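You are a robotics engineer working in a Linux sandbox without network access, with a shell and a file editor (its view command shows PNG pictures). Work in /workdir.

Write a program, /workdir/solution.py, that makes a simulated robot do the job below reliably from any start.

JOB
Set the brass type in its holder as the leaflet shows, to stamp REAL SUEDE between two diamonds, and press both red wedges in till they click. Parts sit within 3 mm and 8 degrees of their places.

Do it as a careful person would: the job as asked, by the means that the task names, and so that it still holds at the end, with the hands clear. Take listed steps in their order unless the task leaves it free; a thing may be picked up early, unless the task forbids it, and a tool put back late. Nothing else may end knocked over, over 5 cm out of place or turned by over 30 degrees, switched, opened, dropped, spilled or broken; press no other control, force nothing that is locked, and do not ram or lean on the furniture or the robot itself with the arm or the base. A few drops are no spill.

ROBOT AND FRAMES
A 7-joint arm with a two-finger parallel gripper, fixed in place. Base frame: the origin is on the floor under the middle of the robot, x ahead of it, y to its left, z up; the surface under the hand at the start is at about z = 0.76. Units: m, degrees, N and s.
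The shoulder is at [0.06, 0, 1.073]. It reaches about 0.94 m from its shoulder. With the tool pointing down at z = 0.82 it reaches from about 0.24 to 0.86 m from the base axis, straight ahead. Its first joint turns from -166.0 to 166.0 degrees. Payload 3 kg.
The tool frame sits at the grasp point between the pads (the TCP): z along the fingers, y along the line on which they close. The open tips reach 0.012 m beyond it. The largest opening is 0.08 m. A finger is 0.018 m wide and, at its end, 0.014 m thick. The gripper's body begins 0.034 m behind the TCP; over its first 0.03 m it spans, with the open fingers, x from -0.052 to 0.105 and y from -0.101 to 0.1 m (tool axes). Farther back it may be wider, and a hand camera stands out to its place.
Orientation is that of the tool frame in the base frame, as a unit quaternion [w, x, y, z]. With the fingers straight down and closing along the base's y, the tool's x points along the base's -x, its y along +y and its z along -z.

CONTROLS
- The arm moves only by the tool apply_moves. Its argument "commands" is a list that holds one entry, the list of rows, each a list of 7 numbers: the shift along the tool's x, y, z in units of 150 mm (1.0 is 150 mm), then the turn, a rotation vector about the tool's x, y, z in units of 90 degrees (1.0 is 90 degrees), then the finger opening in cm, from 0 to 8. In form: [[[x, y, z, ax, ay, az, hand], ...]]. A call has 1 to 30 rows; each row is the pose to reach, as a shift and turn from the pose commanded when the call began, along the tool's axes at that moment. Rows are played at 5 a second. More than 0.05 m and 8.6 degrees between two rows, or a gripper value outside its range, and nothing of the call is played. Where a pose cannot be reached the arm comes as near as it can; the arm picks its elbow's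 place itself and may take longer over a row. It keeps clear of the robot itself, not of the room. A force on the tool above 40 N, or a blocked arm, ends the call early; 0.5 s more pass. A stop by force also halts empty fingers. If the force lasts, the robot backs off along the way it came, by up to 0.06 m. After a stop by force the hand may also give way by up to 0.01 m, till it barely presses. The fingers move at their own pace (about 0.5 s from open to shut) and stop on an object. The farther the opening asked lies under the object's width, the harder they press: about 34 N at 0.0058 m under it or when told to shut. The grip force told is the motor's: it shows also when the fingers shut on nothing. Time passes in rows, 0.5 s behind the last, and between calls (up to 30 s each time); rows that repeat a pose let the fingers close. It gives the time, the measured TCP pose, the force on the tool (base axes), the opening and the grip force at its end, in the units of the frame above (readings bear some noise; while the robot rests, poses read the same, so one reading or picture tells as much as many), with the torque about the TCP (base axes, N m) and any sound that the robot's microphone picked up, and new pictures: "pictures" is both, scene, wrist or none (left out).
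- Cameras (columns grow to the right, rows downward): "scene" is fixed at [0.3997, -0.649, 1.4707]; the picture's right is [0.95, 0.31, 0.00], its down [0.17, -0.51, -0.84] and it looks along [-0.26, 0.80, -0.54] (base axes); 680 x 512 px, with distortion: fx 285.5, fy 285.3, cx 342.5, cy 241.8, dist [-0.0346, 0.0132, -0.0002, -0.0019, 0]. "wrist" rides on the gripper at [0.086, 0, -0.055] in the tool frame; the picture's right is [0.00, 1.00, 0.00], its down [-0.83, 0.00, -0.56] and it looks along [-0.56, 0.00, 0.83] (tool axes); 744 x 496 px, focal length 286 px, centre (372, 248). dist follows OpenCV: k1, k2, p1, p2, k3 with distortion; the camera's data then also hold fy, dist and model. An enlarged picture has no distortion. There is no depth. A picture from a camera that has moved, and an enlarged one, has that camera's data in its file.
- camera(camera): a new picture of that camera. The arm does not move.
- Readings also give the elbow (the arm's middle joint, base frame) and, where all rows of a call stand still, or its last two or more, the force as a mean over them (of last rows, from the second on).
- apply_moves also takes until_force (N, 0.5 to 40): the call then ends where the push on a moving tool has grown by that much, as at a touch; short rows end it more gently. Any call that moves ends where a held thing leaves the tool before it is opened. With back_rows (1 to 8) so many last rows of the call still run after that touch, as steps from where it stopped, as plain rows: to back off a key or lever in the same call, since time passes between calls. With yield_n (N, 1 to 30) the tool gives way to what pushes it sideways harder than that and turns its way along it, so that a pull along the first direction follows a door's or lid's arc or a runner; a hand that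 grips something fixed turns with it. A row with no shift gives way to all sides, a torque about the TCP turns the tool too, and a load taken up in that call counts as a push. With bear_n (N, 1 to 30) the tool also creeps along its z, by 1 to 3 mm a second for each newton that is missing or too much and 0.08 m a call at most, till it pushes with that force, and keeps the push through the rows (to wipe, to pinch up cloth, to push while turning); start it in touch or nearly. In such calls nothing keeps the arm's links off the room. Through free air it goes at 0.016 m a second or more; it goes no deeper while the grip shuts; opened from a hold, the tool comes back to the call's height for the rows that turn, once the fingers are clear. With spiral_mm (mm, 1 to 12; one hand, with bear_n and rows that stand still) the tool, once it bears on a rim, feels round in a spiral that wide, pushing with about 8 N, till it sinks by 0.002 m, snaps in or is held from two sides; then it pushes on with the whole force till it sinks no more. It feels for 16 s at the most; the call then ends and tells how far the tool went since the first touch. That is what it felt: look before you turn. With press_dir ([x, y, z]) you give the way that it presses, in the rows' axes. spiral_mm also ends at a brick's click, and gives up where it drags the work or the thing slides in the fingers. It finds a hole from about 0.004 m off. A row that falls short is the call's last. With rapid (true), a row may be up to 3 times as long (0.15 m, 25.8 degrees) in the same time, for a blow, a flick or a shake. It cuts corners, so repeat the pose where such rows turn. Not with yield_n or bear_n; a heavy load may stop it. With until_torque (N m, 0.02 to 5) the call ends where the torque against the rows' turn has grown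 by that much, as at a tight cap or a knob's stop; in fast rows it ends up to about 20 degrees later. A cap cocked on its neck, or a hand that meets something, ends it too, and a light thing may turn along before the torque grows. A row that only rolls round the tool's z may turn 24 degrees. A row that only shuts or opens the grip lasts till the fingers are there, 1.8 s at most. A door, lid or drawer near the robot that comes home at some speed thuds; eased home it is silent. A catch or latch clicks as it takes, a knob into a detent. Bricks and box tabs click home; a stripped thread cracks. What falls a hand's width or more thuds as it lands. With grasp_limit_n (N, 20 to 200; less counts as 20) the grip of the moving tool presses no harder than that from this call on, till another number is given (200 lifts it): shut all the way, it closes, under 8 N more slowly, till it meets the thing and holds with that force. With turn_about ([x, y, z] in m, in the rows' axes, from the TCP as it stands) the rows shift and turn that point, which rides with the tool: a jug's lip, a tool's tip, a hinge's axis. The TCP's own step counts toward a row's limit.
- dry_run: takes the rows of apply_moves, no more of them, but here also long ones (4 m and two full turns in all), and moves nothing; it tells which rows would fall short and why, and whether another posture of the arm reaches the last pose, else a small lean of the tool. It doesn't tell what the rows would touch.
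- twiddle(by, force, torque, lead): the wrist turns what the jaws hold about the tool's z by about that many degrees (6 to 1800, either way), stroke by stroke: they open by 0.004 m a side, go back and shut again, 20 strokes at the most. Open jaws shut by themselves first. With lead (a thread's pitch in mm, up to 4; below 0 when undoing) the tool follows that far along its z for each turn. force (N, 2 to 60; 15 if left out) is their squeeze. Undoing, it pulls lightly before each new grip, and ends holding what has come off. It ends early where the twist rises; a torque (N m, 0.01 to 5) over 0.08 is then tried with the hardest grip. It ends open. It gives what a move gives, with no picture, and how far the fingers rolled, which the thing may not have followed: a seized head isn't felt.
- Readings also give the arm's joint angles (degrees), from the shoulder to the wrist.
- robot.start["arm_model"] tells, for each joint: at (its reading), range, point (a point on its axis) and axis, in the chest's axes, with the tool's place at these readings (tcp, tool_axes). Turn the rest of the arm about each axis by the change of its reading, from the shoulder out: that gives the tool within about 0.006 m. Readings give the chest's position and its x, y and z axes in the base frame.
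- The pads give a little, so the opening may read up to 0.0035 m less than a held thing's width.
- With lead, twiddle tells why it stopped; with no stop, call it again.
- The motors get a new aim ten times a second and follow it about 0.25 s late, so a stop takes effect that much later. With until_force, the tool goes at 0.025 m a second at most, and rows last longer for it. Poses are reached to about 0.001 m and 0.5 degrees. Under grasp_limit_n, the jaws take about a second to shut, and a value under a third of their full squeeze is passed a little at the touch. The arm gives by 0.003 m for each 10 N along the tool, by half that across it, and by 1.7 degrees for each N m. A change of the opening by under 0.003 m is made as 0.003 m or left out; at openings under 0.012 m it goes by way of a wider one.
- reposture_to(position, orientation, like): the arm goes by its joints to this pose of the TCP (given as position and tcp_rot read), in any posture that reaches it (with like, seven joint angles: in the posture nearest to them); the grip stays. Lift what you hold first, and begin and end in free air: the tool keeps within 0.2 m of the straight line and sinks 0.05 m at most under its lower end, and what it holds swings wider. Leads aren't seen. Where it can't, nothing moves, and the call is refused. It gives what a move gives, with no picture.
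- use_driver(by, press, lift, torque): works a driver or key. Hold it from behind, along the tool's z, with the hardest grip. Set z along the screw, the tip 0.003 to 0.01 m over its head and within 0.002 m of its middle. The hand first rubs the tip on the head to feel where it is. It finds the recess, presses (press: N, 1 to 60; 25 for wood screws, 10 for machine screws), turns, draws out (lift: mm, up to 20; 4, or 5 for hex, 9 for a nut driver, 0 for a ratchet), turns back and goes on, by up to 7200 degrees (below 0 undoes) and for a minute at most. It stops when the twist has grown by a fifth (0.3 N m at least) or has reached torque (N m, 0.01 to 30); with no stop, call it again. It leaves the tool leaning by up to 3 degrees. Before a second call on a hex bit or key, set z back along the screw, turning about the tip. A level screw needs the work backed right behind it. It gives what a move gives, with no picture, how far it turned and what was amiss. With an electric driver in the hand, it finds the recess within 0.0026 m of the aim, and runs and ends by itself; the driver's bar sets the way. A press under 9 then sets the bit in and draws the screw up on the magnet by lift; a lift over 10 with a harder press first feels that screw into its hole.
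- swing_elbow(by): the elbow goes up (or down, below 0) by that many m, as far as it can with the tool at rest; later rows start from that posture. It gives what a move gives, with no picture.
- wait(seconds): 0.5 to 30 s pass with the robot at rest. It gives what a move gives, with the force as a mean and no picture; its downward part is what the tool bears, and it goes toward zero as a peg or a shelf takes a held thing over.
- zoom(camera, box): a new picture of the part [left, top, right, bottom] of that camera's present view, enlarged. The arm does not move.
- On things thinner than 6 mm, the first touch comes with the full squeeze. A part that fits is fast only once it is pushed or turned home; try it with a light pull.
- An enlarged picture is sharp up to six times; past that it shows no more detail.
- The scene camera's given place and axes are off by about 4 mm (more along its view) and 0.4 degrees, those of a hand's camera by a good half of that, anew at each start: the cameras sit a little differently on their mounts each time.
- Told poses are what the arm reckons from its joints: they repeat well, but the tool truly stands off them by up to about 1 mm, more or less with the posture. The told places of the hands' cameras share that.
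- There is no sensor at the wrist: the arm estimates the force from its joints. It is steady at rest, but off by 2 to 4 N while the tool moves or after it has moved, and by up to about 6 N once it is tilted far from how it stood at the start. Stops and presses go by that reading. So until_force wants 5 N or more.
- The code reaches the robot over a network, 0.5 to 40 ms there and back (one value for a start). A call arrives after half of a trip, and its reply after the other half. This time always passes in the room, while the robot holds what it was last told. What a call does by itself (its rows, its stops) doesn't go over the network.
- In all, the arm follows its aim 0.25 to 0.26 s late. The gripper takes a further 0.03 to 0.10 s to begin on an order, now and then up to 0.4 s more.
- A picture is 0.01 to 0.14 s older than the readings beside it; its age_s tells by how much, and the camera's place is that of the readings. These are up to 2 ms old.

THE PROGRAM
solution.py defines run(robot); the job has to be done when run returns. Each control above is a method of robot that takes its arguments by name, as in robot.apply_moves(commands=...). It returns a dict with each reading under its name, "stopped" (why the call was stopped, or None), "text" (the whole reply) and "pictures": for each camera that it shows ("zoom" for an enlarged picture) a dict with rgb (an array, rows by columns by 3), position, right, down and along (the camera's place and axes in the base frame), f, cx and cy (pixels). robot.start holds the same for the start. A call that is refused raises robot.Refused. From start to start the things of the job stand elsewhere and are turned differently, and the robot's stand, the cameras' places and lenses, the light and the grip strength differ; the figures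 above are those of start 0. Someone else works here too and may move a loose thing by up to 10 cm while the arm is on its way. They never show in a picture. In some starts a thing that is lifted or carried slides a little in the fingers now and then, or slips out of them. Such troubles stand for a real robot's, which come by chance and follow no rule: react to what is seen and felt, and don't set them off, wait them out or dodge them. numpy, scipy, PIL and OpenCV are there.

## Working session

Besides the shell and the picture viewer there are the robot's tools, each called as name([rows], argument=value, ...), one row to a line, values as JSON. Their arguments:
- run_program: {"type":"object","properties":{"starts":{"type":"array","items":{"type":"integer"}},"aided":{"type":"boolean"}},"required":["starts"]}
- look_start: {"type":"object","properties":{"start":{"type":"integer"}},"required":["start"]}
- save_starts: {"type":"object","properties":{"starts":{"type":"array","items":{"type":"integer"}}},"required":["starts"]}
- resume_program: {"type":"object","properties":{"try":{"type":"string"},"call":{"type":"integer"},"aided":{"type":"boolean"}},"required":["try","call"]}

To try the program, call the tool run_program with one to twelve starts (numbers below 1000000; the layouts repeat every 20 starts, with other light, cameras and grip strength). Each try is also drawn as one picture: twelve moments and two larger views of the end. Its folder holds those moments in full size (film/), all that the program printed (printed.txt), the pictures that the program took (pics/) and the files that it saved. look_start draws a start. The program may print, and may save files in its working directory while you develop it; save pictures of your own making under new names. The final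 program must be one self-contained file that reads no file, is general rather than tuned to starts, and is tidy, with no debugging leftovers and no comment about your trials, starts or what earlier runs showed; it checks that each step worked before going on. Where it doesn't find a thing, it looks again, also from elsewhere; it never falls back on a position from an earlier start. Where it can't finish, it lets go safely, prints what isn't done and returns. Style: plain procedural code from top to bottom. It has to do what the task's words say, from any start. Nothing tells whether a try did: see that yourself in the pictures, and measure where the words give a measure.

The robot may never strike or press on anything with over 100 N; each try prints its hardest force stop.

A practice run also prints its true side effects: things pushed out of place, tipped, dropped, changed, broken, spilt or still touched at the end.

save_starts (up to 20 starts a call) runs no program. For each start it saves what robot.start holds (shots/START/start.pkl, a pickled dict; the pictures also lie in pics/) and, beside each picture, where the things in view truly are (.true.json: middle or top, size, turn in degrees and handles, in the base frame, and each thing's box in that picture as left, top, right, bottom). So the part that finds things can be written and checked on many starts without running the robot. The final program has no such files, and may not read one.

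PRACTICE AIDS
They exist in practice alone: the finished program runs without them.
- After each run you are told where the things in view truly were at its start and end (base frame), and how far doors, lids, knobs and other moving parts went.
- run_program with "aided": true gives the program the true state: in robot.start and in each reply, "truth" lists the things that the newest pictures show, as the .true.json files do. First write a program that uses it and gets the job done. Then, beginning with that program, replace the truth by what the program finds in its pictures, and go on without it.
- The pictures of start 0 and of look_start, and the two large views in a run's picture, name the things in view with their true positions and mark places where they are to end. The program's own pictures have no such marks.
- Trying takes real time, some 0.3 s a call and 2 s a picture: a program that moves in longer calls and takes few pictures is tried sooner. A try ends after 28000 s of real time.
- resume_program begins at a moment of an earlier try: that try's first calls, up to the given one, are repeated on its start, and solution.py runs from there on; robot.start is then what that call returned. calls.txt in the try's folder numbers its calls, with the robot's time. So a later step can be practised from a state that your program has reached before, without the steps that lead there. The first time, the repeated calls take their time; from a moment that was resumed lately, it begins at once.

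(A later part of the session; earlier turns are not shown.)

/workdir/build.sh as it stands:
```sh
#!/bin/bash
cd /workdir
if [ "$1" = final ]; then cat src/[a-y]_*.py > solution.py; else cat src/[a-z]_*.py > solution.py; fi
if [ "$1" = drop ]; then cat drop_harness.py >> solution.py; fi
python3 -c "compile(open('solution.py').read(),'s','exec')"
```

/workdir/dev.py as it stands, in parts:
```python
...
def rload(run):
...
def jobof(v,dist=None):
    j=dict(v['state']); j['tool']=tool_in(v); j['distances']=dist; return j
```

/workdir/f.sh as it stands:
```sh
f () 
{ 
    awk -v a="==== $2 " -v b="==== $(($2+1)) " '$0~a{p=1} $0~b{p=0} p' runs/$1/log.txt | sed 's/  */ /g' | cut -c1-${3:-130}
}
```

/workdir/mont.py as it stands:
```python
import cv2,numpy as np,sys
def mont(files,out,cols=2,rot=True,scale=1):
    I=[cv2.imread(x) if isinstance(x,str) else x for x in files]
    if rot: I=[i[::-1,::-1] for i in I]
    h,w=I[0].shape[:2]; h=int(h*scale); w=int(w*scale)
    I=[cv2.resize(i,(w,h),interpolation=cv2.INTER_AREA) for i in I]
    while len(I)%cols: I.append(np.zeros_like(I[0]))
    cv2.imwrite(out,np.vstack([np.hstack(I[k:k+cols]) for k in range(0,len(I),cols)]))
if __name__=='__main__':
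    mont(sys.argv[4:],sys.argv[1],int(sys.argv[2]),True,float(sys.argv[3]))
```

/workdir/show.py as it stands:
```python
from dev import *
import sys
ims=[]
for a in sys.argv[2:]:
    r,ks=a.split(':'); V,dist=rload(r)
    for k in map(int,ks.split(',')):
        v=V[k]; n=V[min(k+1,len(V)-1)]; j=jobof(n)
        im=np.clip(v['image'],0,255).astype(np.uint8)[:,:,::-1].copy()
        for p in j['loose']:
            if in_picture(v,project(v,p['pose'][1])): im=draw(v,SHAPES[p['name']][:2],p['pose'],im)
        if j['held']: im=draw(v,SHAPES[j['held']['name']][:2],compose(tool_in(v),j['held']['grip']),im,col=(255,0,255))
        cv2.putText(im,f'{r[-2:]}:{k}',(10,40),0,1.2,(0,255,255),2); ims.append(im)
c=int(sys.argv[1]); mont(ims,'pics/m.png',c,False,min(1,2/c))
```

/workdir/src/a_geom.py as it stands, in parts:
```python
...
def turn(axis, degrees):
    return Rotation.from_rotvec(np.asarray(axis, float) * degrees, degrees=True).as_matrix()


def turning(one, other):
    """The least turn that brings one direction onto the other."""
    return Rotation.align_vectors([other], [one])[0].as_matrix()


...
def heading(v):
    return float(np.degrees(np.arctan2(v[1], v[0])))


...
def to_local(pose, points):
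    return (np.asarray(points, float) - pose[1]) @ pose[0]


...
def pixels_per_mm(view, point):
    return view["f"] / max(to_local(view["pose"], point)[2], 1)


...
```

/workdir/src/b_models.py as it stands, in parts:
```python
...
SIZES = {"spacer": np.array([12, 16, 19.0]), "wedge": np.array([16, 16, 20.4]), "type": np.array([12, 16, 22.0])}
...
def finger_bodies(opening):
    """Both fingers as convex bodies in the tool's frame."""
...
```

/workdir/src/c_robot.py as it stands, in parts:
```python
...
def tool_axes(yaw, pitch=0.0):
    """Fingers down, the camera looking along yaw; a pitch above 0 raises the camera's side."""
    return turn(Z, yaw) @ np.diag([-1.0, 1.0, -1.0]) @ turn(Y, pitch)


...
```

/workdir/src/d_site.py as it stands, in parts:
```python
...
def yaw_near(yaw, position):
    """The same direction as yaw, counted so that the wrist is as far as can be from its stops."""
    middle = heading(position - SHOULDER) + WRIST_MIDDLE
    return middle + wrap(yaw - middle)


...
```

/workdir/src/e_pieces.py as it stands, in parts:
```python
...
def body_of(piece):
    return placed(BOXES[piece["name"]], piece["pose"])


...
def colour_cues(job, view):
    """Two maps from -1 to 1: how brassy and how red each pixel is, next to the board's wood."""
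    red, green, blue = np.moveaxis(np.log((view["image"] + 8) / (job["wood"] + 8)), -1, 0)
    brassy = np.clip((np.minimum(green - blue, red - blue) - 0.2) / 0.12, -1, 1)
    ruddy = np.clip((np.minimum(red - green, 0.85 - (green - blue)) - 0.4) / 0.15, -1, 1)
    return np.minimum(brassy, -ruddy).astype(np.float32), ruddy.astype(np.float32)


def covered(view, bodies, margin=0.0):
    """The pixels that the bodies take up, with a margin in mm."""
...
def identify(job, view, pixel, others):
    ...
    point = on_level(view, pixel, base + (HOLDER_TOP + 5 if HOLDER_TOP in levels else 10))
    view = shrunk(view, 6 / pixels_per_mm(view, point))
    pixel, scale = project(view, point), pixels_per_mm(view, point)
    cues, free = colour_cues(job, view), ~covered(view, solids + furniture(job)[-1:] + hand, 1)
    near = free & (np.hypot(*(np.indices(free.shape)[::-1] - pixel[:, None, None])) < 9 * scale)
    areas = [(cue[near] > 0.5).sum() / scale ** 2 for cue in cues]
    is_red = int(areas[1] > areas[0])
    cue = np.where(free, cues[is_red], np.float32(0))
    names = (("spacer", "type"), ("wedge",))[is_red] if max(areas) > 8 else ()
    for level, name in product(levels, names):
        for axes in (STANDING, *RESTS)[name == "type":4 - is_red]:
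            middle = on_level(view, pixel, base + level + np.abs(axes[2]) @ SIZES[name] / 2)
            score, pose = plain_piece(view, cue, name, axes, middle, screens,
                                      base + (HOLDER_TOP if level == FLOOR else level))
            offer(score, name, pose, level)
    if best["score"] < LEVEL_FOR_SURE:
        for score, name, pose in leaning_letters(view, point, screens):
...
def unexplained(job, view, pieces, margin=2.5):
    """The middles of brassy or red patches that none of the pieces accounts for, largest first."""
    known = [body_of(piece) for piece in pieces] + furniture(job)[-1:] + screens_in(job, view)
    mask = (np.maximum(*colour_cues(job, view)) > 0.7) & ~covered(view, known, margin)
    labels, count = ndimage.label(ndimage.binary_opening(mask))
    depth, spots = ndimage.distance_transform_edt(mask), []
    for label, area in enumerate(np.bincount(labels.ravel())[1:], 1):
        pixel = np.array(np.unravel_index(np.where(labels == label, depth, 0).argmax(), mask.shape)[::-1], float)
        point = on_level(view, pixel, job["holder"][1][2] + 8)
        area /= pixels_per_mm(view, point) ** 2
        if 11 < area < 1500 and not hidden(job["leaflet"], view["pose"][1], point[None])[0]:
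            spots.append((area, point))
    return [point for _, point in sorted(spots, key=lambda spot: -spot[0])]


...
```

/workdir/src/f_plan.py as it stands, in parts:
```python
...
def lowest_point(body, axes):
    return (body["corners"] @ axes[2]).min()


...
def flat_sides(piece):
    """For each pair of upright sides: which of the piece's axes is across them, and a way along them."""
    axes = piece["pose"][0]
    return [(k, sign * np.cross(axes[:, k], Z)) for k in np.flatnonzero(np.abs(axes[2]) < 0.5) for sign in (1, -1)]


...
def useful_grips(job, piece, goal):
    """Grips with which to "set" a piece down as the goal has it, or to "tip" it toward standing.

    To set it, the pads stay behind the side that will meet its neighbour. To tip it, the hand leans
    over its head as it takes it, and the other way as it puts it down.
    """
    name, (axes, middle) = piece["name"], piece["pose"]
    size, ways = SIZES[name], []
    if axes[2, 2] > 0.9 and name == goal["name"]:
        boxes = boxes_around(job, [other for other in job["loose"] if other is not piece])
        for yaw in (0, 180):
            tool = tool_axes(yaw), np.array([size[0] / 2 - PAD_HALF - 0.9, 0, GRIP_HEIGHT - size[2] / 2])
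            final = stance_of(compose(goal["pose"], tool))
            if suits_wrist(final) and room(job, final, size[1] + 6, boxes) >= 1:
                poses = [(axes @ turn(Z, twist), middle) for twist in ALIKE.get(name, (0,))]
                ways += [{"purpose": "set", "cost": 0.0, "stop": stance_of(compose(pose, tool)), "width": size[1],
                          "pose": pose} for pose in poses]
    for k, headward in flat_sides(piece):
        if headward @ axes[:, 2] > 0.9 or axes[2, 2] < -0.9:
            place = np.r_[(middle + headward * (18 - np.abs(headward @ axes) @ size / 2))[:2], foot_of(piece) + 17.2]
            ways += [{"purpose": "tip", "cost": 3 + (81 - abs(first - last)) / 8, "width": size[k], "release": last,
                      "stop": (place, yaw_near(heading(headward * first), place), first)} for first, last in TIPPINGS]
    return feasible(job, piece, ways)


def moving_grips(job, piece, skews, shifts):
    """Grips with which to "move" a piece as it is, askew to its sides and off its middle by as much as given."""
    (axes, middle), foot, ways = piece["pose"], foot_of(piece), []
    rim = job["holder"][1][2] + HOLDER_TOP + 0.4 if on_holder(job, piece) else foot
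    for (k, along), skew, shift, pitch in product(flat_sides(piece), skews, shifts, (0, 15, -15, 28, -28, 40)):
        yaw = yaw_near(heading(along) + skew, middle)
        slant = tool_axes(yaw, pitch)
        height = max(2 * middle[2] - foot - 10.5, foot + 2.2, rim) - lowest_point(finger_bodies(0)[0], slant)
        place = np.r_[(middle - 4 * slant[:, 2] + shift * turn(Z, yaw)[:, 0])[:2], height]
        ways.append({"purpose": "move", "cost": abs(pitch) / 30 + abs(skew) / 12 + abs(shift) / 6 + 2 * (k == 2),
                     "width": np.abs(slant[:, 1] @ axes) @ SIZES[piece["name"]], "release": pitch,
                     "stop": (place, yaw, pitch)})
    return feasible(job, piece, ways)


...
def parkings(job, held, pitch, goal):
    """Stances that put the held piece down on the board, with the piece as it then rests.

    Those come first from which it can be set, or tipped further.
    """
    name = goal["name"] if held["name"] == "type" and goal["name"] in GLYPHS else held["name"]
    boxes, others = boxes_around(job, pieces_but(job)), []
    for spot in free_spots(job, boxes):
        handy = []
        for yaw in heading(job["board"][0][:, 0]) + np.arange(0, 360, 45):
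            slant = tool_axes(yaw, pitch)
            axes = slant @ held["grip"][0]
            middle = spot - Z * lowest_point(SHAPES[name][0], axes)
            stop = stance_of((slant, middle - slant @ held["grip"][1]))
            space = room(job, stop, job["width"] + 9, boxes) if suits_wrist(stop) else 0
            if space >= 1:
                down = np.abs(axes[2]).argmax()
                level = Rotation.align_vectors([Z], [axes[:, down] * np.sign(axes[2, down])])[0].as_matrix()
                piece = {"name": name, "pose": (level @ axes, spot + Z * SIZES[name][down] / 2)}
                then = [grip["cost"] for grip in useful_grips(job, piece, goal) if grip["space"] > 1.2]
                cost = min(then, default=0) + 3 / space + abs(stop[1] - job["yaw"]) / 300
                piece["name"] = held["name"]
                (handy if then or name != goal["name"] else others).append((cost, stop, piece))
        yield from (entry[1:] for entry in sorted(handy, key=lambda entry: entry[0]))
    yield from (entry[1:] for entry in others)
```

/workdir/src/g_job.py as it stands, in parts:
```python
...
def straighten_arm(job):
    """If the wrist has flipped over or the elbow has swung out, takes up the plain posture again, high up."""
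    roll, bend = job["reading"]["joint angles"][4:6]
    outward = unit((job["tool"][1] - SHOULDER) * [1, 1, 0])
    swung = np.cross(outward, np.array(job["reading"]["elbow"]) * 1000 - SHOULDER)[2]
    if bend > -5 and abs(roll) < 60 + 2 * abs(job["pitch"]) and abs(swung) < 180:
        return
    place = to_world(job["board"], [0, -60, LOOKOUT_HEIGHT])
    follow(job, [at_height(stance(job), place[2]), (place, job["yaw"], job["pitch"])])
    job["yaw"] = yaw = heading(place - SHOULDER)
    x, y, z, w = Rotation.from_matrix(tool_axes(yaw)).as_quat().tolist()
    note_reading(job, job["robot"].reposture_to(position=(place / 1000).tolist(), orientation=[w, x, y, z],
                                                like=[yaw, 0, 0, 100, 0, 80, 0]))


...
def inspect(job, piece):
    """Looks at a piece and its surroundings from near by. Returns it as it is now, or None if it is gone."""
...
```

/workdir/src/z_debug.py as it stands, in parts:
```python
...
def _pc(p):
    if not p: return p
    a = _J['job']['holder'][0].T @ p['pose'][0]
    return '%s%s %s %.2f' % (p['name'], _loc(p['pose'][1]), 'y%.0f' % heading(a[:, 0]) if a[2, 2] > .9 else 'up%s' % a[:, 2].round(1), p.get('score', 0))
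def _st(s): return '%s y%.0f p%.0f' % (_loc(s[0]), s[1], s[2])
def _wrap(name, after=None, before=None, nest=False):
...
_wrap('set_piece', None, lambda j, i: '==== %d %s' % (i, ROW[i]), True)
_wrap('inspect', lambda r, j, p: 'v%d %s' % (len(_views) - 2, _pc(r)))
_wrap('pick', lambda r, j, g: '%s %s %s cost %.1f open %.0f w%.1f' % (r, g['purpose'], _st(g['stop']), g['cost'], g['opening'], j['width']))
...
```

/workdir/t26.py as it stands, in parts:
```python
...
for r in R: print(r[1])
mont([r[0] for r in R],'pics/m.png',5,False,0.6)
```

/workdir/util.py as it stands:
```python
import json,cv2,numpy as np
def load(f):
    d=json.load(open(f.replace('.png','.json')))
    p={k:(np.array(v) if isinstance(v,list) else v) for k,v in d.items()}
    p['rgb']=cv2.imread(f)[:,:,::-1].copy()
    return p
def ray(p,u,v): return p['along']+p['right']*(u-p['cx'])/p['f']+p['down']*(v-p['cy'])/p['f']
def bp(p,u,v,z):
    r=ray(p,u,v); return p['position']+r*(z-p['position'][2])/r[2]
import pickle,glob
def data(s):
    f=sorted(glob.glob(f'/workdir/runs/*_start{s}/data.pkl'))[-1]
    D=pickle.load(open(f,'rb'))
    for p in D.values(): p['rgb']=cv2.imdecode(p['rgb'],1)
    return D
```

```bash
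cd /workdir && python3 - <<'EOF'
p='src/f_plan.py'; s=open(p).read()
s=s.replace('''    """For each pair of upright sides: which of the piece's axes is across them, and a way along them."""
    axes = piece["pose"][0]
    return [(k, sign * np.cross(axes[:, k], Z)) for k in np.flatnonzero(np.abs(axes[2]) < 0.5) for sign in (1, -1)]
''','''    """For each pair of sides that the pads can take: the piece's axis across them, and a way along them."""
    axes = piece["pose"][0]
    return [(k, sign * np.cross(axes[:, k], Z)) for k in np.flatnonzero(np.abs(axes[2]) < 0.75) for sign in (1, -1)]


def tilt_of(piece):
    return np.degrees(np.arccos(min(np.abs(piece["pose"][0][2]).max(), 1)))
''')
s=s.replace('''    size, ways = SIZES[name], []
    if axes[2, 2] > 0.9 and name == goal["name"]:''','''    size, ways = SIZES[name], []
    if tilt_of(piece) > 6:
        return []
    if axes[2, 2] > 0.9 and name == goal["name"]:''')
s=s.replace('''    for (k, along), skew, shift, pitch in product(flat_sides(piece), skews, shifts, (0, 15, -15, 28, -28, 40)):
        yaw = yaw_near(heading(along) + skew, middle)
        slant = tool_axes(yaw, pitch)
        height = max(2 * middle[2] - foot - 10.5, foot + 2.2, rim) - lowest_point(finger_bodies(0)[0], slant)
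        place = np.r_[(middle - 4 * slant[:, 2] + shift * turn(Z, yaw)[:, 0])[:2], height]
        ways.append({"purpose": "move", "cost": abs(pitch) / 30 + abs(skew) / 12 + abs(shift) / 6 + 2 * (k == 2),
                     "width": np.abs(slant[:, 1] @ axes) @ SIZES[piece["name"]], "release": pitch,
                     "stop": (place, yaw, pitch)})
''','''    tips = max(2 * middle[2] - foot - 10.5 - tilt_of(piece) / 8, foot + 2.2, rim)
    for (k, along), skew, shift, pitch in product(flat_sides(piece), skews, shifts, (0, 15, -15, 28, -28, 40)):
        yaw = yaw_near(heading(along) + skew, middle)
        slant = tool_axes(yaw, pitch)
        place = middle - 4 * slant[:, 2] + shift * turn(Z, yaw)[:, 0]
        place[2] = tips - lowest_point(finger_bodies(0)[0], slant)
        cost = abs(pitch) / 30 + abs(skew) / 12 + abs(shift) / 6 + 2 * (k == 2) + 5 * abs(axes[2, k])
        ways.append({"purpose": "move", "cost": cost, "stop": (place, yaw, pitch), "release": pitch,
                     "width": np.abs(slant[:, 1] @ axes) @ SIZES[piece["name"]]})
''')
s=s.replace('''                level = Rotation.align_vectors([Z], [axes[:, down] * np.sign(axes[2, down])])[0].as_matrix()
''','''                level = turning(axes[:, down] * np.sign(axes[2, down]), Z)
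''')
open(p,'w').write(s)
p='src/g_job.py'; s=open(p).read()
s=s.replace("abs(swung) < 180","abs(swung) < 150")
open(p,'w').write(s)
p='src/z_debug.py'; s=open(p).read()
s=s.replace("_wrap('inspect', lambda r, j, p: 'v%d %s' % (len(_views) - 2, _pc(r)))","_iv = [0]; _inspect = inspect\ndef inspect(job, piece):\n    _iv[0] = len(_views); return _inspect(job, piece)\n_wrap('inspect', lambda r, j, p: 'v%d %s' % (_iv[0], _pc(r)))")
s=s.replace("if a[2, 2] > .9 else","if a[2, 2] > .995 else")
open(p,'w').write(s)
EOF
timeout 560 python3 t22.py 017 018_start4 2>&1 | cut -c1-170 | tail -40
```

```text
44:34 was None now None 1.0s
44:85 was spacer[322.4 31.4 -3. ] up[-1. -0. -0.] 0.93 ( now spacer[321. 31.4 -3.2] up[1. 0. 0.] 1.17 6.7s
44:89 was spacer[ 60.4 -83.7 6. ] up[-0.7 -0.7 0. ] 1.2 now spacer[ 59.5 -84.6 5.9] up[ 0.7 0.7 -0. ] 1.46 1.6s
017_start44 n=20
46:35 was wedge[-154.7 -34. 10.2] y90 0.86 now wedge[-154.8 -34.8 11.2] y90 1.25 0.7s
46:46 was spacer[159.8 42.8 6. ] up[ 0.2 -1. 0. ] 0.6 now diamond[160. 46.4 10.7] y90 1.90 0.2s
46:72 was L[-154.9 31.4 11. ] y0 1.66 now L[-154.9 30.7 11.7] y0 1.86 0.1s
46:81 was diamond[159.7 49.2 11. ] y91 1.67 now diamond[159.8 48.5 12. ] y91 1.88 0.3s
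46:101 was None now None 0.9s
017_start46 n=23
61:37 was wedge[-64.1 -89.1 8. ] up[ 0.8 0.7 -0. ] 0.84 now wedge[-59.2 -83.9 7.9] up[-0.7 -0.7 0. ] 1.35 0.8s
61:124 was wedge[-64.4 -89.2 8. ] up[ 0.7 0.7 -0. ] 0.90 now wedge[-59.6 -84.5 8.2] up[-0.7 -0.7 0. ] 1.35 0.7s
61:134 was wedge[-61.8 -85.2 8. ] up[-0.6 -0.8 0. ] 0.77 now wedge[-59.8 -85.4 7.9] up[-0.7 -0.7 0. ] 1.33 0.6s
61:138 was wedge[-58.9 -86.1 8. ] up[-0.8 -0.6 0. ] 0.94 now wedge[-59.3 -85.3 8. ] up[-0.7 -0.7 0. ] 1.35 0.8s
017_start61 n=26
63:75 was spacer[-60.9 -85.3 8. ] up[-0.7 -0.7 -0. ] 0.9 now spacer[-60.3 -84.6 7.5] up[-0.7 -0.7 0. ] 1.33 1.7s
017_start63 n=19
018_start40 n=18
018_start42 n=17
018_start47 n=18
018_start48 n=21
018_start49 n=24
```

```bash
cd /workdir && for r in 023_start55 018_start42; do grep "survey ->" runs/$r/log.txt | head -2 | while read l; do echo "$l" | sed 's/  */ /g; s/\[ /[/g' | sed 's/.*n=//' | tr ';' '\n' | awk '{printf "%s,%s ", $1,$2}' ; echo; done; done
```

```text
17,spacer[275.9 wedge[284.5,-34.6 diamond[155.5,31.1 P[155.6,-34.8 D[142.7,-99.8 E[198.4,31.2 S[198.5,-34.8 F[241.5,-34.7 R[198.6,-85.7 wedge[-154.8,-35.9 L[-154.7,30. E[-246.6,-24.1 diamond[-190.7,12.9 U[-197.7,-36. A[-291.6,-21.2 E[-197.5,-101.9 B[-154.5,-101.9 
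18,L[-154.7 E[-246.6,-24.2 diamond[-190.6,12.9 U[-197.6,-36.1 A[-291.6,-21.2 E[-197.5,-102. B[-154.5,-101.9 wedge[-101.2,-90.9 D[142.3,-100. spacer[276.,-158.5 wedge[284.3,-34.4 diamond[155.4,31.4 P[155.4,-34.6 E[198.4,31.5 S[198.4,-34.5 F[241.4,-34.4 R[198.5,-85.5 O[284.4,-100.4 
17,wedge[284.4 spacer[291.3,67.3 E[185.4,16.2 diamond[155.4,31.1 D[151.5,-112.9 P[155.4,-34.8 S[198.4,-34.8 F[241.4,-34.7 R[198.5,-100.8 wedge[-155.4,-36.3 L[-154.6,30.1 U[-187.5,-47. diamond[-197.6,30.1 E[-240.6,-35.9 A[-290.6,-56. B[-154.4,-101.9 E[-197.4,-102. 
```

```bash
cd /workdir && cat > t27.py <<'EOF'
from dev import *
import sys
ims=[]
for r in ('023_start55','018_start42'):
    V,dist=rload(r)
    k=[i for i in range(12,24) if V[i]['state'].get('leaflet') is not None][0]
    v=V[k]; j=jobof(v,dist); print(r,k,[to_local(j['holder'],s).round().tolist() for s in unexplained(j,v,[])], to_local(j['holder'],j['leaflet'][0]['corners']).round())
    im=np.clip(v['image'],0,255).astype(np.uint8)[:,:,::-1].copy(); ims.append(im)
    ims.append(np.repeat(((np.maximum(*colour_cues(j,v))+1)*127).astype(np.uint8)[...,None],3,2))
mont(ims,'pics/m.png',2,False,0.8)
EOF
python3 t27.py
```

```text
023_start55 17 [[275.0, -160.0, 8.0], [285.0, -35.0, 8.0], [157.0, 25.0, 8.0], [158.0, -42.0, 8.0], [143.0, -105.0, 8.0], [200.0, 25.0, 8.0], [201.0, -42.0, 8.0], [242.0, -42.0, 8.0], [199.0, -93.0, 8.0]] [[ 330. -132.   -9.]
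 [ 333.   20.  256.]
 [ 333.   64.   -9.]
 [ 750. -139.   -9.]
 [ 752.   13.  256.]
 [ 753.   57.   -9.]]
018_start42 17 [[285.0, -34.0, 8.0], [291.0, 68.0, 8.0], [189.0, 13.0, 8.0], [157.0, 26.0, 8.0], [157.0, -119.0, 8.0], [159.0, -41.0, 8.0], [200.0, -41.0, 8.0], [244.0, -41.0, 8.0], [202.0, -108.0, 8.0]] [[ 369. -128.   -9.]
 [ 353.   26.  256.]
 [ 349.   67.   -9.]
 [ 787.  -86.   -9.]
 [ 771.   69.  256.]
 [ 767.  109.   -9.]]
```

View /workdir/pics/m.png

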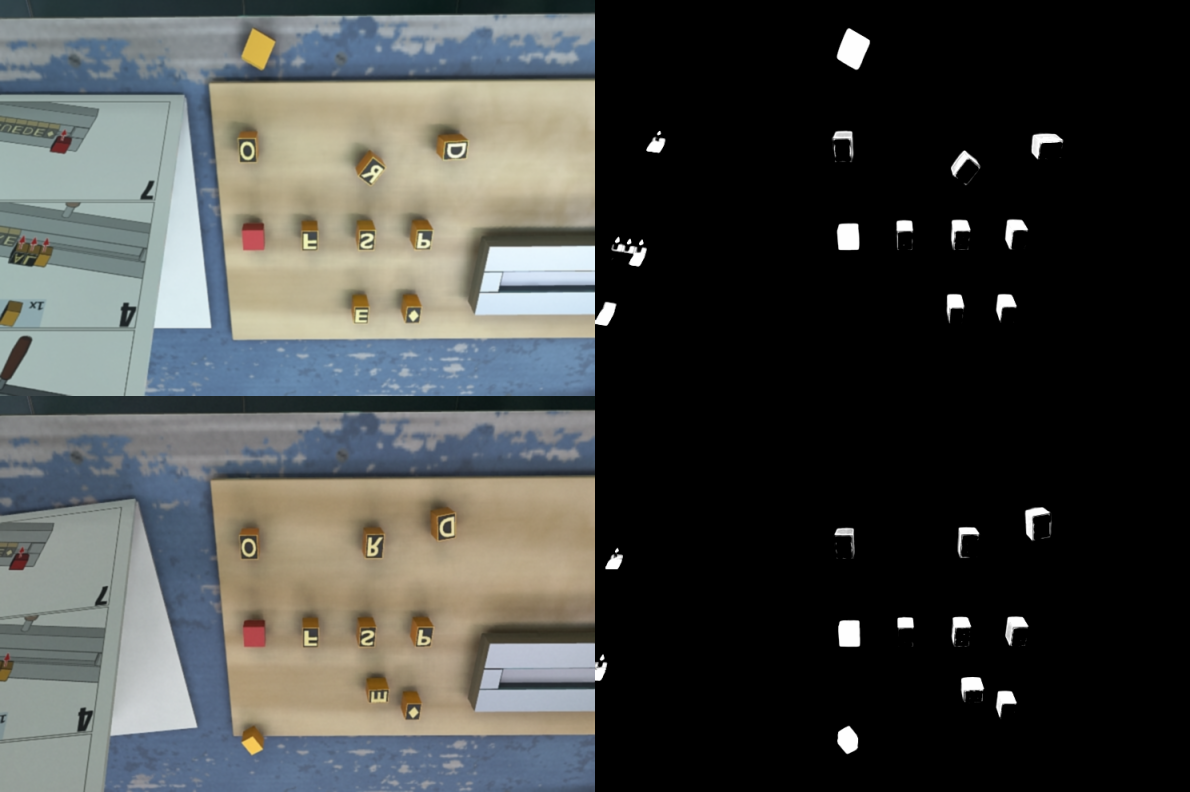

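```bash
cd /workdir && python3 - <<'EOF'
p='src/e_pieces.py'; s=open(p).read()
s=s.replace('''    """Two maps from -1 to 1: how brassy and how red each pixel is, next to the board's wood."""''','''    """Three maps from -1 to 1: how brassy each pixel is next to the board's wood, how red, and how much of either."""''')
s=s.replace('''    return np.minimum(brassy, -ruddy).astype(np.float32), ruddy.astype(np.float32)''','''    return np.array([np.minimum(brassy, -ruddy), ruddy, np.maximum(brassy, ruddy)], np.float32)''')
s=s.replace("(np.maximum(*colour_cues(job, view)) > 0.7)","(colour_cues(job, view)[2] > 0.7)")
s=s.replace("if max(areas) > 8 else ()","if areas[2] > 8 else ()")
open(p,'w').write(s)
EOF
cat > t28.py <<'EOF'
# for survey overview pictures: spots that the survey's final list does not explain, and pieces without a spot
from dev import *
import sys,re
for d in sorted(sum([glob.glob(f'/workdir/runs/{a}*') for a in sys.argv[1:]],[])):
    r=d.split('/')[-1]; V,dist=rload(r); VV=pickle.load(open(d+'/views.pkl','rb'))[0]
    end=int(re.search(r'survey -> v(\d+)',open(d+'/log.txt').read()).group(1)); out=[]; small=999
    for k in range(12,end):
        if VV[k]['state'].get('leaflet') is None or VV[k]['f']>1000: continue
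        v=V[k]; j=jobof(v,dist); j['loose']=VV[end]['state']['loose']
        x0=to_local(j['board'],v['pose'][1])[0]
        for s in unexplained(j,v,j['loose']):
            l=to_local(j['board'],s)
            if abs(l[0]-x0)<150 and abs(l[1])<195: out.append((k,to_local(j['holder'],s)[:2].round().tolist()))
        c=colour_cues(j,v)[2]>0.7
        for p in j['loose']:
            if abs(to_local(j['board'],p['pose'][1])[0]-x0)<135: small=min(small,(c&covered(v,[body_of(p)])).sum()/pixels_per_mm(v,p['pose'][1])**2)
    print(r,out,'least area %.0f'%small)
EOF
python3 t28.py 017 018 019 021 023
```

```text
017_start44 [] least area 51
017_start46 [] least area 49
017_start61 [] least area 48
017_start63 [] least area 58
018_start40 [] least area 51
018_start42 [(17, [288.0, -108.0])] least area 69
018_start47 [] least area 48
018_start48 [] least area 52
018_start49 [] least area 54
018_start50 [] least area 42
019_start51 [] least area 48
019_start52 [] least area 51
019_start54 [] least area 53
021_start52 [] least area 45
023_start55 [(17, [288.0, -108.0])] least area 75
023_start56 [] least area 53
```

```bash
cd /workdir; cat > odd2.py <<'EOF'
# compact story of each forced drop
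import sys,re,glob
for d in sorted(sum([glob.glob(f'/workdir/runs/{a}*') for a in sys.argv[1:]],[])):
    T=open(d+'/log.txt').read(); print('##',d.split('/')[-1],T.split('\n')[-2].strip())
    for b in re.split(r'(?m)^.*set_piece ==== ',T)[1:]:
        s=b.split('\n')[0]+':'
        for l in b.split('\n')[1:]:
            w=l.split()
            if len(w)<2: continue
            k=w[1]
            if k=='pick': s+=w[4][0] if w[3]=='True' else 'X'
            elif k=='inspect': s+='0' if 'None' in l else '.'
            elif k=='FORCED': s+=' <%s> '%w[2]
            elif k=='survey': s+='S'
            elif k=='drag': s+='D'
            elif k=='within_reach': s+='r'
            elif k=='note_new_pieces': s+='n'
            elif k=='restore': s+='?'
            elif k=='reach': s+='[short]'
            elif k=='calibrate': s+='[cal]'
            elif k=='straighten_arm' and 'MOVED' in l: s+='~'
            elif k=='check_grip' and w[4]!='True': s+='g'
            elif k=='note_reading' and 'left' in l: s+='[slip]'
            elif k=='note_reading' and 'TOUCH' not in l and 'snap' not in l: s+='[%s]'%' '.join(w[3:12])
            elif k=='sits_in_place' and w[4]!='True': s+='[unseated]'
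            elif k=='check_row' and w[3]!='None': s+='[row %s]'%w[3]
            elif k in('park','press_wedge','refit_holder') and w[3]!='True': s+='[no %s]'%k
        print('  ',re.sub('r{3,}','R',s))
EOF
./build.sh drop
```

```text
(no output)
```

run_program(starts=[57,58,59])

```text
start 57: the program ran to its end; ended at 1938 s after 1626 calls; force stops 0; side effects: none; picture: runs/024_start57/film.png
truly, at the start (base frame, m): diamond type middle [0.279, 0.602, 0.781], turned -45.0 degrees; letter r type middle [0.485, 0.231, 0.781], turned 43.0 degrees; letter e type middle [0.203, 0.513, 0.781], turned 45.0 degrees; letter a type middle [0.172, 0.616, 0.781], turned -45.0 degrees; letter l type middle [0.309, 0.571, 0.781], turned -45.0 degrees; blank spacer middle [0.313, 0.335, 0.778], turned 7.0 degrees; letter s type middle [0.528, 0.284, 0.781], turned 130.0 degrees; letter u type middle [0.255, 0.554, 0.781], turned 120.0 degrees; letter e type middle [0.202, 0.586, 0.781], turned -45.0 degrees; letter d type middle [0.451, 0.27, 0.781], turned -170.0 degrees; letter e type middle [0.571, 0.327, 0.781], turned -10.0 degrees; diamond type middle [0.529, 0.352, 0.781], turned -45.0 degrees; red locking wedge middle [0.282, 0.52, 0.777], turned 153.0 degrees; red locking wedge middle [0.573, 0.214, 0.779], turned -45.0 degrees; letter f type middle [0.543, 0.245, 0.781], turned -45.0 degrees; letter o type middle [0.527, 0.168, 0.781], turned -45.0 degrees
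truly, at the end (base frame, m): diamond type middle [0.445, 0.393, 0.795], turned 135.0 degrees; letter r type middle [0.437, 0.401, 0.795], turned -45.0 degrees; letter e type middle [0.377, 0.461, 0.795], turned -45.0 degrees; letter a type middle [0.42, 0.418, 0.795], turned -45.0 degrees; letter l type middle [0.411, 0.427, 0.795], turned -45.0 degrees; blank spacer middle [0.402, 0.435, 0.792], turned 135.0 degrees; letter s type middle [0.394, 0.444, 0.795], turned -45.0 degrees; letter u type middle [0.386, 0.452, 0.795], turned -45.0 degrees; letter e type middle [0.428, 0.409, 0.795], turned -45.0 degrees; letter d type middle [0.367, 0.47, 0.795], turned -45.0 degrees; letter e type middle [0.359, 0.479, 0.795], turned -47.0 degrees; diamond type middle [0.35, 0.488, 0.795], turned -45.0 degrees; red locking wedge middle [0.447, 0.581, 0.768], turned -46.0 degrees; red locking wedge middle [0.455, 0.383, 0.793], turned -44.0 degrees; type holder middle [0.368, 0.411, 0.781], turned -45.0 degrees; type board middle [0.373, 0.415, 0.764], turned -45.0 degrees
Not done: no wedge was found that the hand can take. Still to set: wedge.

start 58: the program ran to its end; ended at 1575 s after 1836 calls; force stops 0; side effects: ty diamond11 on the floor; picture: runs/024_start58/film.png
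truly, at the start (base frame, m): diamond type middle [0.404, 0.666, 0.781], turned 104.0 degrees; letter r type middle [0.607, 0.299, 0.781], turned -45.0 degrees; letter e type middle [0.327, 0.579, 0.781], turned -45.0 degrees; letter a type middle [0.313, 0.687, 0.781], turned -45.0 degrees; letter l type middle [0.451, 0.642, 0.781], turned -45.0 degrees; blank spacer middle [0.571, 0.287, 0.778], turned -159.0 degrees; letter s type middle [0.654, 0.346, 0.781], turned -45.0 degrees; letter u type middle [0.374, 0.626, 0.781], turned -45.0 degrees; letter e type middle [0.343, 0.656, 0.781], turned -45.0 degrees; letter d type middle [0.577, 0.33, 0.781], turned -45.0 degrees; letter e type middle [0.701, 0.393, 0.781], turned -45.0 degrees; diamond type middle [0.67, 0.423, 0.781], turned -45.0 degrees; red locking wedge middle [0.404, 0.596, 0.779], turned -45.0 degrees; red locking wedge middle [0.707, 0.291, 0.777], turned 53.0 degrees; letter o type middle [0.668, 0.239, 0.781], turned -45.0 degrees; letter p type middle [0.624, 0.376, 0.781], turned -45.0 degrees
truly, at the end (base frame, m): diamond type middle [0.587, 0.464, 0.795], turned 135.0 degrees; letter r type middle [0.578, 0.472, 0.795], turned -45.0 degrees; letter e type middle [0.569, 0.481, 0.795], turned -45.0 degrees; letter a type middle [0.561, 0.489, 0.795], turned -45.0 degrees; letter l type middle [0.553, 0.498, 0.795], turned -45.0 degrees; blank spacer middle [0.544, 0.506, 0.792], turned 135.0 degrees; letter s type middle [0.535, 0.515, 0.795], turned -45.0 degrees; letter u type middle [0.526, 0.524, 0.795], turned -45.0 degrees; letter d type middle [0.663, 0.423, 0.775], turned -140.0 degrees; letter e type middle [0.435, 0.495, 0.781], turned 45.0 degrees; red locking wedge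 middle [0.596, 0.454, 0.793], turned -135.0 degrees; red locking wedge middle [0.708, 0.292, 0.777], turned 53.0 degrees; letter p type middle [0.624, 0.377, 0.781], turned -45.0 degrees; letter f type middle [0.685, 0.316, 0.781], turned -45.0 degrees; type holder middle [0.51, 0.482, 0.781], turned -45.0 degrees; type board middle [0.514, 0.486, 0.764], turned -45.0 degrees
Not done: the D could not be taken upright. Still to set: D, E, diamond, wedge.

start 59: the program ran to its end; ended at 696 s after 575 calls; force stops 0; side effects: none; picture: runs/024_start59/film.png
truly, at the start (base frame, m): diamond type middle [0.314, 0.637, 0.781], turned -45.0 degrees; letter r type middle [0.501, 0.264, 0.781], turned -45.0 degrees; letter e type middle [0.221, 0.544, 0.781], turned -45.0 degrees; letter a type middle [0.207, 0.64, 0.781], turned -23.0 degrees; letter l type middle [0.345, 0.622, 0.781], turned -8.0 degrees; blank spacer middle [0.583, 0.415, 0.778], turned -161.0 degrees; letter s type middle [0.548, 0.311, 0.781], turned -45.0 degrees; letter u type middle [0.268, 0.591, 0.781], turned -45.0 degrees; letter e type middle [0.237, 0.621, 0.781], turned -45.0 degrees; letter d type middle [0.471, 0.294, 0.781], turned -45.0 degrees; letter e type middle [0.595, 0.357, 0.781], turned -45.0 degrees; diamond type middle [0.564, 0.388, 0.781], turned -45.0 degrees; red locking wedge middle [0.298, 0.56, 0.779], turned -45.0 degrees; red locking wedge middle [0.609, 0.25, 0.779], turned -45.0 degrees; letter b type middle [0.252, 0.513, 0.781], turned -45.0 degrees
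truly, at the end (base frame, m): diamond type middle [0.48, 0.428, 0.795], turned 135.0 degrees; letter r type middle [0.472, 0.437, 0.795], turned -45.0 degrees; letter e type middle [0.221, 0.544, 0.781], turned -45.0 degrees; letter a type middle [0.593, 0.35, 0.775], turned -158.0 degrees; letter l type middle [0.345, 0.622, 0.781], turned -8.0 degrees; blank spacer middle [0.583, 0.415, 0.778], turned -161.0 degrees; letter s type middle [0.548, 0.311, 0.781], turned -45.0 degrees; letter u type middle [0.268, 0.591, 0.781], turned -45.0 degrees; letter e type middle [0.413, 0.332, 0.781], turned 135.0 degrees; letter d type middle [0.471, 0.294, 0.781], turned -45.0 degrees; letter e type middle [0.462, 0.445, 0.795], turned -45.0 degrees; diamond type middle [0.309, 0.436, 0.781], turned 90.0 degrees; red locking wedge middle [0.49, 0.418, 0.793], turned -135.0 degrees; red locking wedge middle [0.609, 0.25, 0.779], turned -45.0 degrees; letter f type middle [0.579, 0.28, 0.781], turned -49.0 degrees; letter p type middle [0.517, 0.341, 0.781], turned -45.0 degrees
Not done: no A was found that the hand can take. Still to set: A, L, spacer, S, U, E, D, E, diamond, wedge.
```

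```bash
cd /workdir; python3 odd2.py 024 | cut -c1-170
```

```text
## 024_start57 1938.1  end 13
   0 wedge:.s
   1 diamond:.s <spare> S.m.s
   2 R:.s <channel> S.m.t...s
   3 E:.[slip]XS.s <piece> S.s
   4 A:.s <corner> S.m.mR..m.t.n..m.m.trr..DS.mR..t..m.tr~..s
   5 L:.m[slip][no park]S.mrr..t.s <channel> S.s
   6 spacer:.s <wall> [slip]S.mR..mrr.[slip]X~S.t~.s
   7 S:.s <holder> S.trr.s
   8 U:.s <spare> S.m~.t..s
   9 E:~.s <channel> S.s
   10 D:.[slip]XS.s <piece> S.m.tR..s
   11 E:.s <corner> S.m~.tR~..s.s
   12 diamond:.s <channel> S.s
   13 wedge:.m.tr.s <wall> S~SSS
## 024_start58 1575.0  end 10
   0 wedge:.s
   1 diamond:.s <spare> [None | thud | F[0.0, 1.0, -0.7] w30.4 [-174.9][None | thud | F[0.0, 1.1, -0.6] w0.0 [-174.9]S.m.s
   2 R:.s <channel> S.m.t..s
   3 E:.s <piece> S.s
   4 A:n.X.n.t.s <corner> S.DS.DS.m.t.s
   5 L:.m.s <channel> S.s
   6 spacer:.s <wall> S.s
   7 S:.s <holder> S.m.t.s
   8 U:.s <spare> S.mnnnnn0S.t.s
   9 E:.s <channel> S.m.s
   10 D:.s <piece> S.t..mR.RmR.RmR.RmR.RmR.RmR.RmR.RmR.RmR.RmR.RmR.RmR.RmR.RmR.RmR.RmR.RmR.RmR.RmR.RmR.RmR.RmR.Rm
## 024_start59 696.5  end 4
   0 wedge:.s
   1 diamond:.m.s <holder> S.m..m.s
   2 R:.s <spare> S.m.t.s
   3 E:~.s <channel> S.m.s
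   4 A:.s <piece> S.m.tR~..m.t..m................
```

```bash
cd /workdir && . ./f.sh; f 024_start57 13 260 | grep -E "survey|FORCED"; echo; f 024_start59 4 140 | grep -v -E "within_reach|straighten_arm \[" | sed -n '5,48p'; echo; f 024_start58 10 140 | grep -v -E "straighten_arm \[" | sed -n '6,40p'
```

```text
1841.2 FORCED wall [-65. 35.]
1860.8 survey -> v522 n=5 B[-111.7 -114.2 11. ] y-44 1.80; wedge[-63.9 134.8 -1. ] up[ 0. 1. -0.] 1.25; P[155. -33.6 11. ] y-7 1.80; F[240.9 -34.7 11. ] y-0 1.79; O[ 283.9 -100.8 11. ] y0 1.82 
1876.5 survey -> v530 n=5 B[-111.6 -114.3 11. ] y-44 1.80; wedge[-64.5 134.9 -1. ] up[ 0. 1. -0.] 1.26; P[155.2 -33.8 11. ] y-7 1.80; F[240.9 -34.8 11. ] y-0 1.79; O[ 283.9 -100.8 11. ] y0 1.81 
1905.2 survey -> v544 n=5 P[155.1 -33.5 11. ] y-7 1.80; F[240.9 -34.6 11. ] y0 1.79; O[ 283.9 -100.5 11. ] y0 1.81; wedge[-65.3 134.4 -1. ] up[ 0. 1. -0.] 1.26; B[-111.4 -114. 11. ] y-44 1.81 
1936.5 survey -> v558 n=5 P[155.3 -33.8 11. ] y-7 1.80; F[241.1 -34.5 11. ] y0 1.78; O[ 284.1 -100.5 11. ] y0 1.81; wedge[-64.7 134.5 -1. ] up[ 0. 1. -0.] 1.27; B[-111.3 -114. 11. ] y-44 1.81 

 449.5 route -> [-200. 3. 68.] y157 p0 > [175. 37. 68.] y157 p0 > [203.3 -27.8 68. ] y157 p0 
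 461.0 route -> [214. -36.7 330. ] y157 p0 > [251.4 -99.5 330. ] y45 p0 
 477.3 survey -> v155 n=14 type[223.4 -23.6 6. ] up[ 1. 0.2 -0. ] 1.46; spacer[150.3 63.5 9.5] y63 1.40; wedge[284.9 -35.1 10.2] y90 1.41; P
 477.3 route -> [ 61.3 -78.6 330. ] y44 p0 > [ 61.3 -78.6 68. ] y44 p0 
 483.2 inspect -> v155 type[ 61.1 -78.2 6.2] up[ 0. 1. -0.] 1.51 
 493.3 pick -> True move [ 61.1 -78.2 14.4] y44 p0 cost 1.1 open 26 w15.5 
 493.3 route -> [ 61.1 -78.2 68. ] y42 p0 > [ 61.1 -78.2 68. ] y41 p0 > [ 61.3 -85.2 68. ] y-45 p0 
 497.4 check_grip -> v157 True 0.93 [-0.34 -0.01 9.19] pitch -90.1 
 501.7 let_go [ 61.5 -85.6 15.7] y-45 p0 F[0.2, 1.5, 1.0][26, 28, 18, 133, -22, 22, 106] sw -52 p0
 505.1 park -> True type[ 61.4 -85.2 6. ] up[ 1. -0. -0.] 0.00 
 507.5 inspect -> v159 type[ 61.8 -86.1 6.2] up[ 1. -0. -0.] 1.48 
 517.0 pick -> True tip [ 68.8 -86.1 17.4] y-45 p39 cost 5.6 open 26 w15.5 
 517.0 route -> [ 68.7 -87. 68. ] y-45 p39 > [ 83.6 -115.2 68. ] y-45 p-34 
 520.4 check_grip -> v161 True 0.86 [-1.16 0.06 13.08] pitch -51.2 
 524.2 let_go [ 83.4 -115.1 23. ] y-45 p-34 F[3.6, 3.0, 2.3][112, 44, -54, 136, 6, 27, 103] sw 212 p-34
 527.2 park -> True type[ 91.4 -115.2 11. ] y0 0.00 
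 534.9 straighten_arm -> MOVED [54, -10, -1, 110, 0, 79, 0] sw -1 p0 
 534.9 route -> [ 91.4 -115.2 430.5] y45 p0 > [ 91.4 -115.2 68. ] y45 p0 
 539.0 inspect -> v163 E[ 88.5 -115.7 11.1] y-180 1.87 
 541.1 inspect -> v165 type[-58.5 -93. 5.8] up[ 0. -1. 0.] 1.41 
 551.1 pick -> True move [-58.5 -93. 14. ] y46 p0 cost 1.2 open 26 w15.5 
 551.1 route -> [-58.5 -93. 68. ] y45 p0 > [-58.5 -93. 68. ] y45 p0 > [-58.4 -85. 68. ] y-0 p0 
 554.1 check_grip -> v167 True 0.86 [ 0.15 -0.02 7.62] pitch 89.4 
 558.2 let_go [-58.1 -85.6 13.7] y-0 p0 F[0.9, 2.6, 0.6][66, 28, -5, 130, 7, 22, 55] sw 16 p0
 561.5 park -> True type[-58.6 -85.2 6. ] up[-0.7 -0.7 0. ] 0.00 
 563.0 inspect -> v169 type[-58.7 -85.6 5.9] up[-0.7 -0.7 0. ] 1.15 (4s)
 574.9 pick -> True tip [-63.7 -90.4 17.1] y-1 p-33 cost 4.7 open 26 w15.2 
 574.9 route -> [-63.7 -90.4 68. ] y-0 p-33 > [-63.7 -90.4 68. ] y0 p-32 > [ -65.1 -108.8 68. ] y90 p46 
 579.7 check_grip -> v171 True 0.94 [ 0.37 -0.02 14.03] pitch 56.9 
 583.7 let_go [ -64.7 -108.8 21.2] y90 p46 F[1.0, 1.4, 1.1][64, 44, 4, 98, -18, 83, -12] sw 19 p46
 587.0 park -> True type[ -58.6 -115.2 11. ] y-45 0.00 
 589.1 inspect -> v173 diamond[ -59.1 -115.4 11. ] y134 1.85 
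 593.5 inspect -> v175 type[222.9 -22.6 5.9] up[1. 0.2 0. ] 1.19 
 605.4 pick -> True move [218. -23.6 14. ] y146 p0 cost 2.3 open 26 w15.5 
 608.3 check_grip -> v177 True 0.87 [ 3.97 -0.02 8.36] pitch 89.4 
 612.5 let_go [202.5 20.3 15.4] y225 p-0 F[2.1, 0.8, -1.0][10, 43, 24, 106, -27, 37, -175] sw -75 p0
 615.9 park -> True type[201.4 24.8 6. ] up[ 0. 1. -0.] 0.00 
 618.2 inspect -> v179 spacer[199.7 2.7 7.9] up[-0. 1. -0.] 0.65 (4s)
 624.9 inspect -> v180 type[202.3 23.2 5.7] up[-0. 1. -0.] 1.14 (4s)
 629.9 inspect -> v181 type[201.4 1.2 5.4] up[-0. 1. -0.] 0.69 (4s)
 634.7 inspect -> v182 type[202.6 23.3 6.2] up[-0. 1. -0.] 1.17 (4s)
 640.7 inspect -> v183 type[201.2 1.7 5.4] up[-0. 1. -0.] 0.66 (4s)
 645.8 inspect -> v184 spacer[202.5 21.6 6.5] up[ 0. 1. -0.] 0.99 (4s)
 650.3 inspect -> v185 type[202.9 0.7 5.4] up[ 0. 1. -0.] 0.66 (4s)

1086.4 route -> [266.4 -18.2 330.1] y-45 p0 > [250.8 -99.1 330.1] y45 p0 
1098.7 survey -> v355 n=7 type[285.2 -9.7 6.1] up[-0.2 1. 0. ] 1.36; wedge[274.9 -35.3 8.1] up[ 0.2 -1. 0. ] 1.34; P[155.6 -34.2 11. ] y-0 1
1098.7 route -> [-68.9 -94.1 330.1] y-0 p-29 > [-68.9 -94.1 68. ] y-0 p-29 
1103.0 inspect -> v355 type[-63.7 -89.2 7.9] up[-0.7 -0.7 0. ] 1.13 (3s)
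1114.5 pick -> True tip [-68.7 -94.2 17.1] y-0 p-29 cost 5.1 open 22 w11.5 
1114.5 route -> [-68.7 -94.2 68. ] y1 p-28 > [-68.7 -94.2 68. ] y2 p-28 > [-65.6 -84.6 68. ] y135 p46 
1120.2 check_grip -> v357 True 0.97 [-1.21 -0. 10.5 ] pitch 61.2 
1124.2 let_go [-65.3 -85.1 20.7] y135 p46 F[-3.5, -1.3, 5.9][59, 47, 6, 94, -52, 69, -39] sw 36 p46
1127.5 park -> True type[-59.2 -84.6 11.1] y90 0.00 
1127.5 route -> [-65.2 -85.4 68. ] y135 p46 > [-59.2 -84.6 68. ] y135 p0 
1130.8 inspect -> v359 E[-62. -84.5 11.5] y90 1.80 
1137.6 inspect -> v361 type[284.5 -9.6 6.1] up[-0.2 1. 0. ] 1.56 
1148.1 pick -> True move [289.4 -8.5 14.3] y-33 p0 cost 4.8 open 32 w23.0 
1148.1 route -> [250. 20. 68.] y-37 p0 > [155.9 25.3 68. ] y-45 p0 
1151.5 check_grip -> v363 True 0.91 [ 4.91 -0.75 8.13] pitch -159.6 
1155.7 let_go [154.9 25.2 14.1] y-45 p0 F[-0.8, 1.1, -0.1][43, 56, -12, 76, 13, 49, 73] sw 30 p0
1158.9 park -> True type[150.8 25.3 6.1] up[ 0. 1. -0.] 0.00 
1158.9 within_reach -> no [150.9 32.3 17.3] y45 p47 
1158.9 within_reach -> no [150.9 32.3 17.3] y45 p43 
1158.9 within_reach -> no [150.9 32.3 17.3] y225 p-33 
1158.9 within_reach -> no [150.9 32.3 17.3] y45 p39 
1158.9 within_reach -> no [150.9 32.3 17.3] y45 p47 
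1158.9 within_reach -> no [150.9 32.3 17.3] y225 p-29 
1158.9 within_reach -> no [150.9 32.3 17.3] y45 p43 
1158.9 within_reach -> no [150.9 32.3 17.3] y225 p-33 
1158.9 within_reach -> no [150.9 32.3 17.3] y45 p39 
1158.9 within_reach -> no [150.9 32.3 17.3] y225 p-29 
1162.1 inspect -> v365 type[150. 25.1 6.3] up[ 0. 1. -0.] 1.45 
1162.1 within_reach -> no [150. 32.1 17.5] y45 p47 
1162.1 within_reach -> no [150. 32.1 17.5] y45 p43 
1162.1 within_reach -> no [150. 32.1 17.5] y225 p-33 
1162.1 within_reach -> no [150. 32.1 17.5] y45 p39 
1162.1 within_reach -> no [150. 32.1 17.5] y45 p47 
1162.1 within_reach -> no [150. 32.1 17.5] y225 p-29 
1162.1 within_reach -> no [150. 32.1 17.5] y45 p43 
```

```bash
cd /workdir && python3 show.py 3 024_start59:179,180,181 024_start57:516,517,518 && cat > t29.py <<'EOF'
from dev import *
V,d=rload('024_start59'); v=V[181]; j=jobof(v)
print([(p['name'],to_local(j['holder'],p['pose'][1]).round().tolist()) for p in j['loose']])
EOF
python3 t29.py
```

```text
[('spacer', [150.0, 64.0, 10.0]), ('wedge', [285.0, -35.0, 10.0]), ('P', [156.0, -35.0, 11.0]), ('D', [156.0, -101.0, 11.0]), ('S', [199.0, -35.0, 11.0]), ('F', [242.0, -35.0, 11.0]), ('O', [285.0, -101.0, 11.0]), ('L', [-165.0, 41.0, 11.0]), ('B', [-154.0, -102.0, 11.0]), ('U', [-197.0, -36.0, 11.0]), ('E', [-197.0, -102.0, 11.0]), ('E', [88.0, -116.0, 11.0]), ('diamond', [-59.0, -115.0, 11.0]), ('type', [202.0, 23.0, 6.0])]
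```

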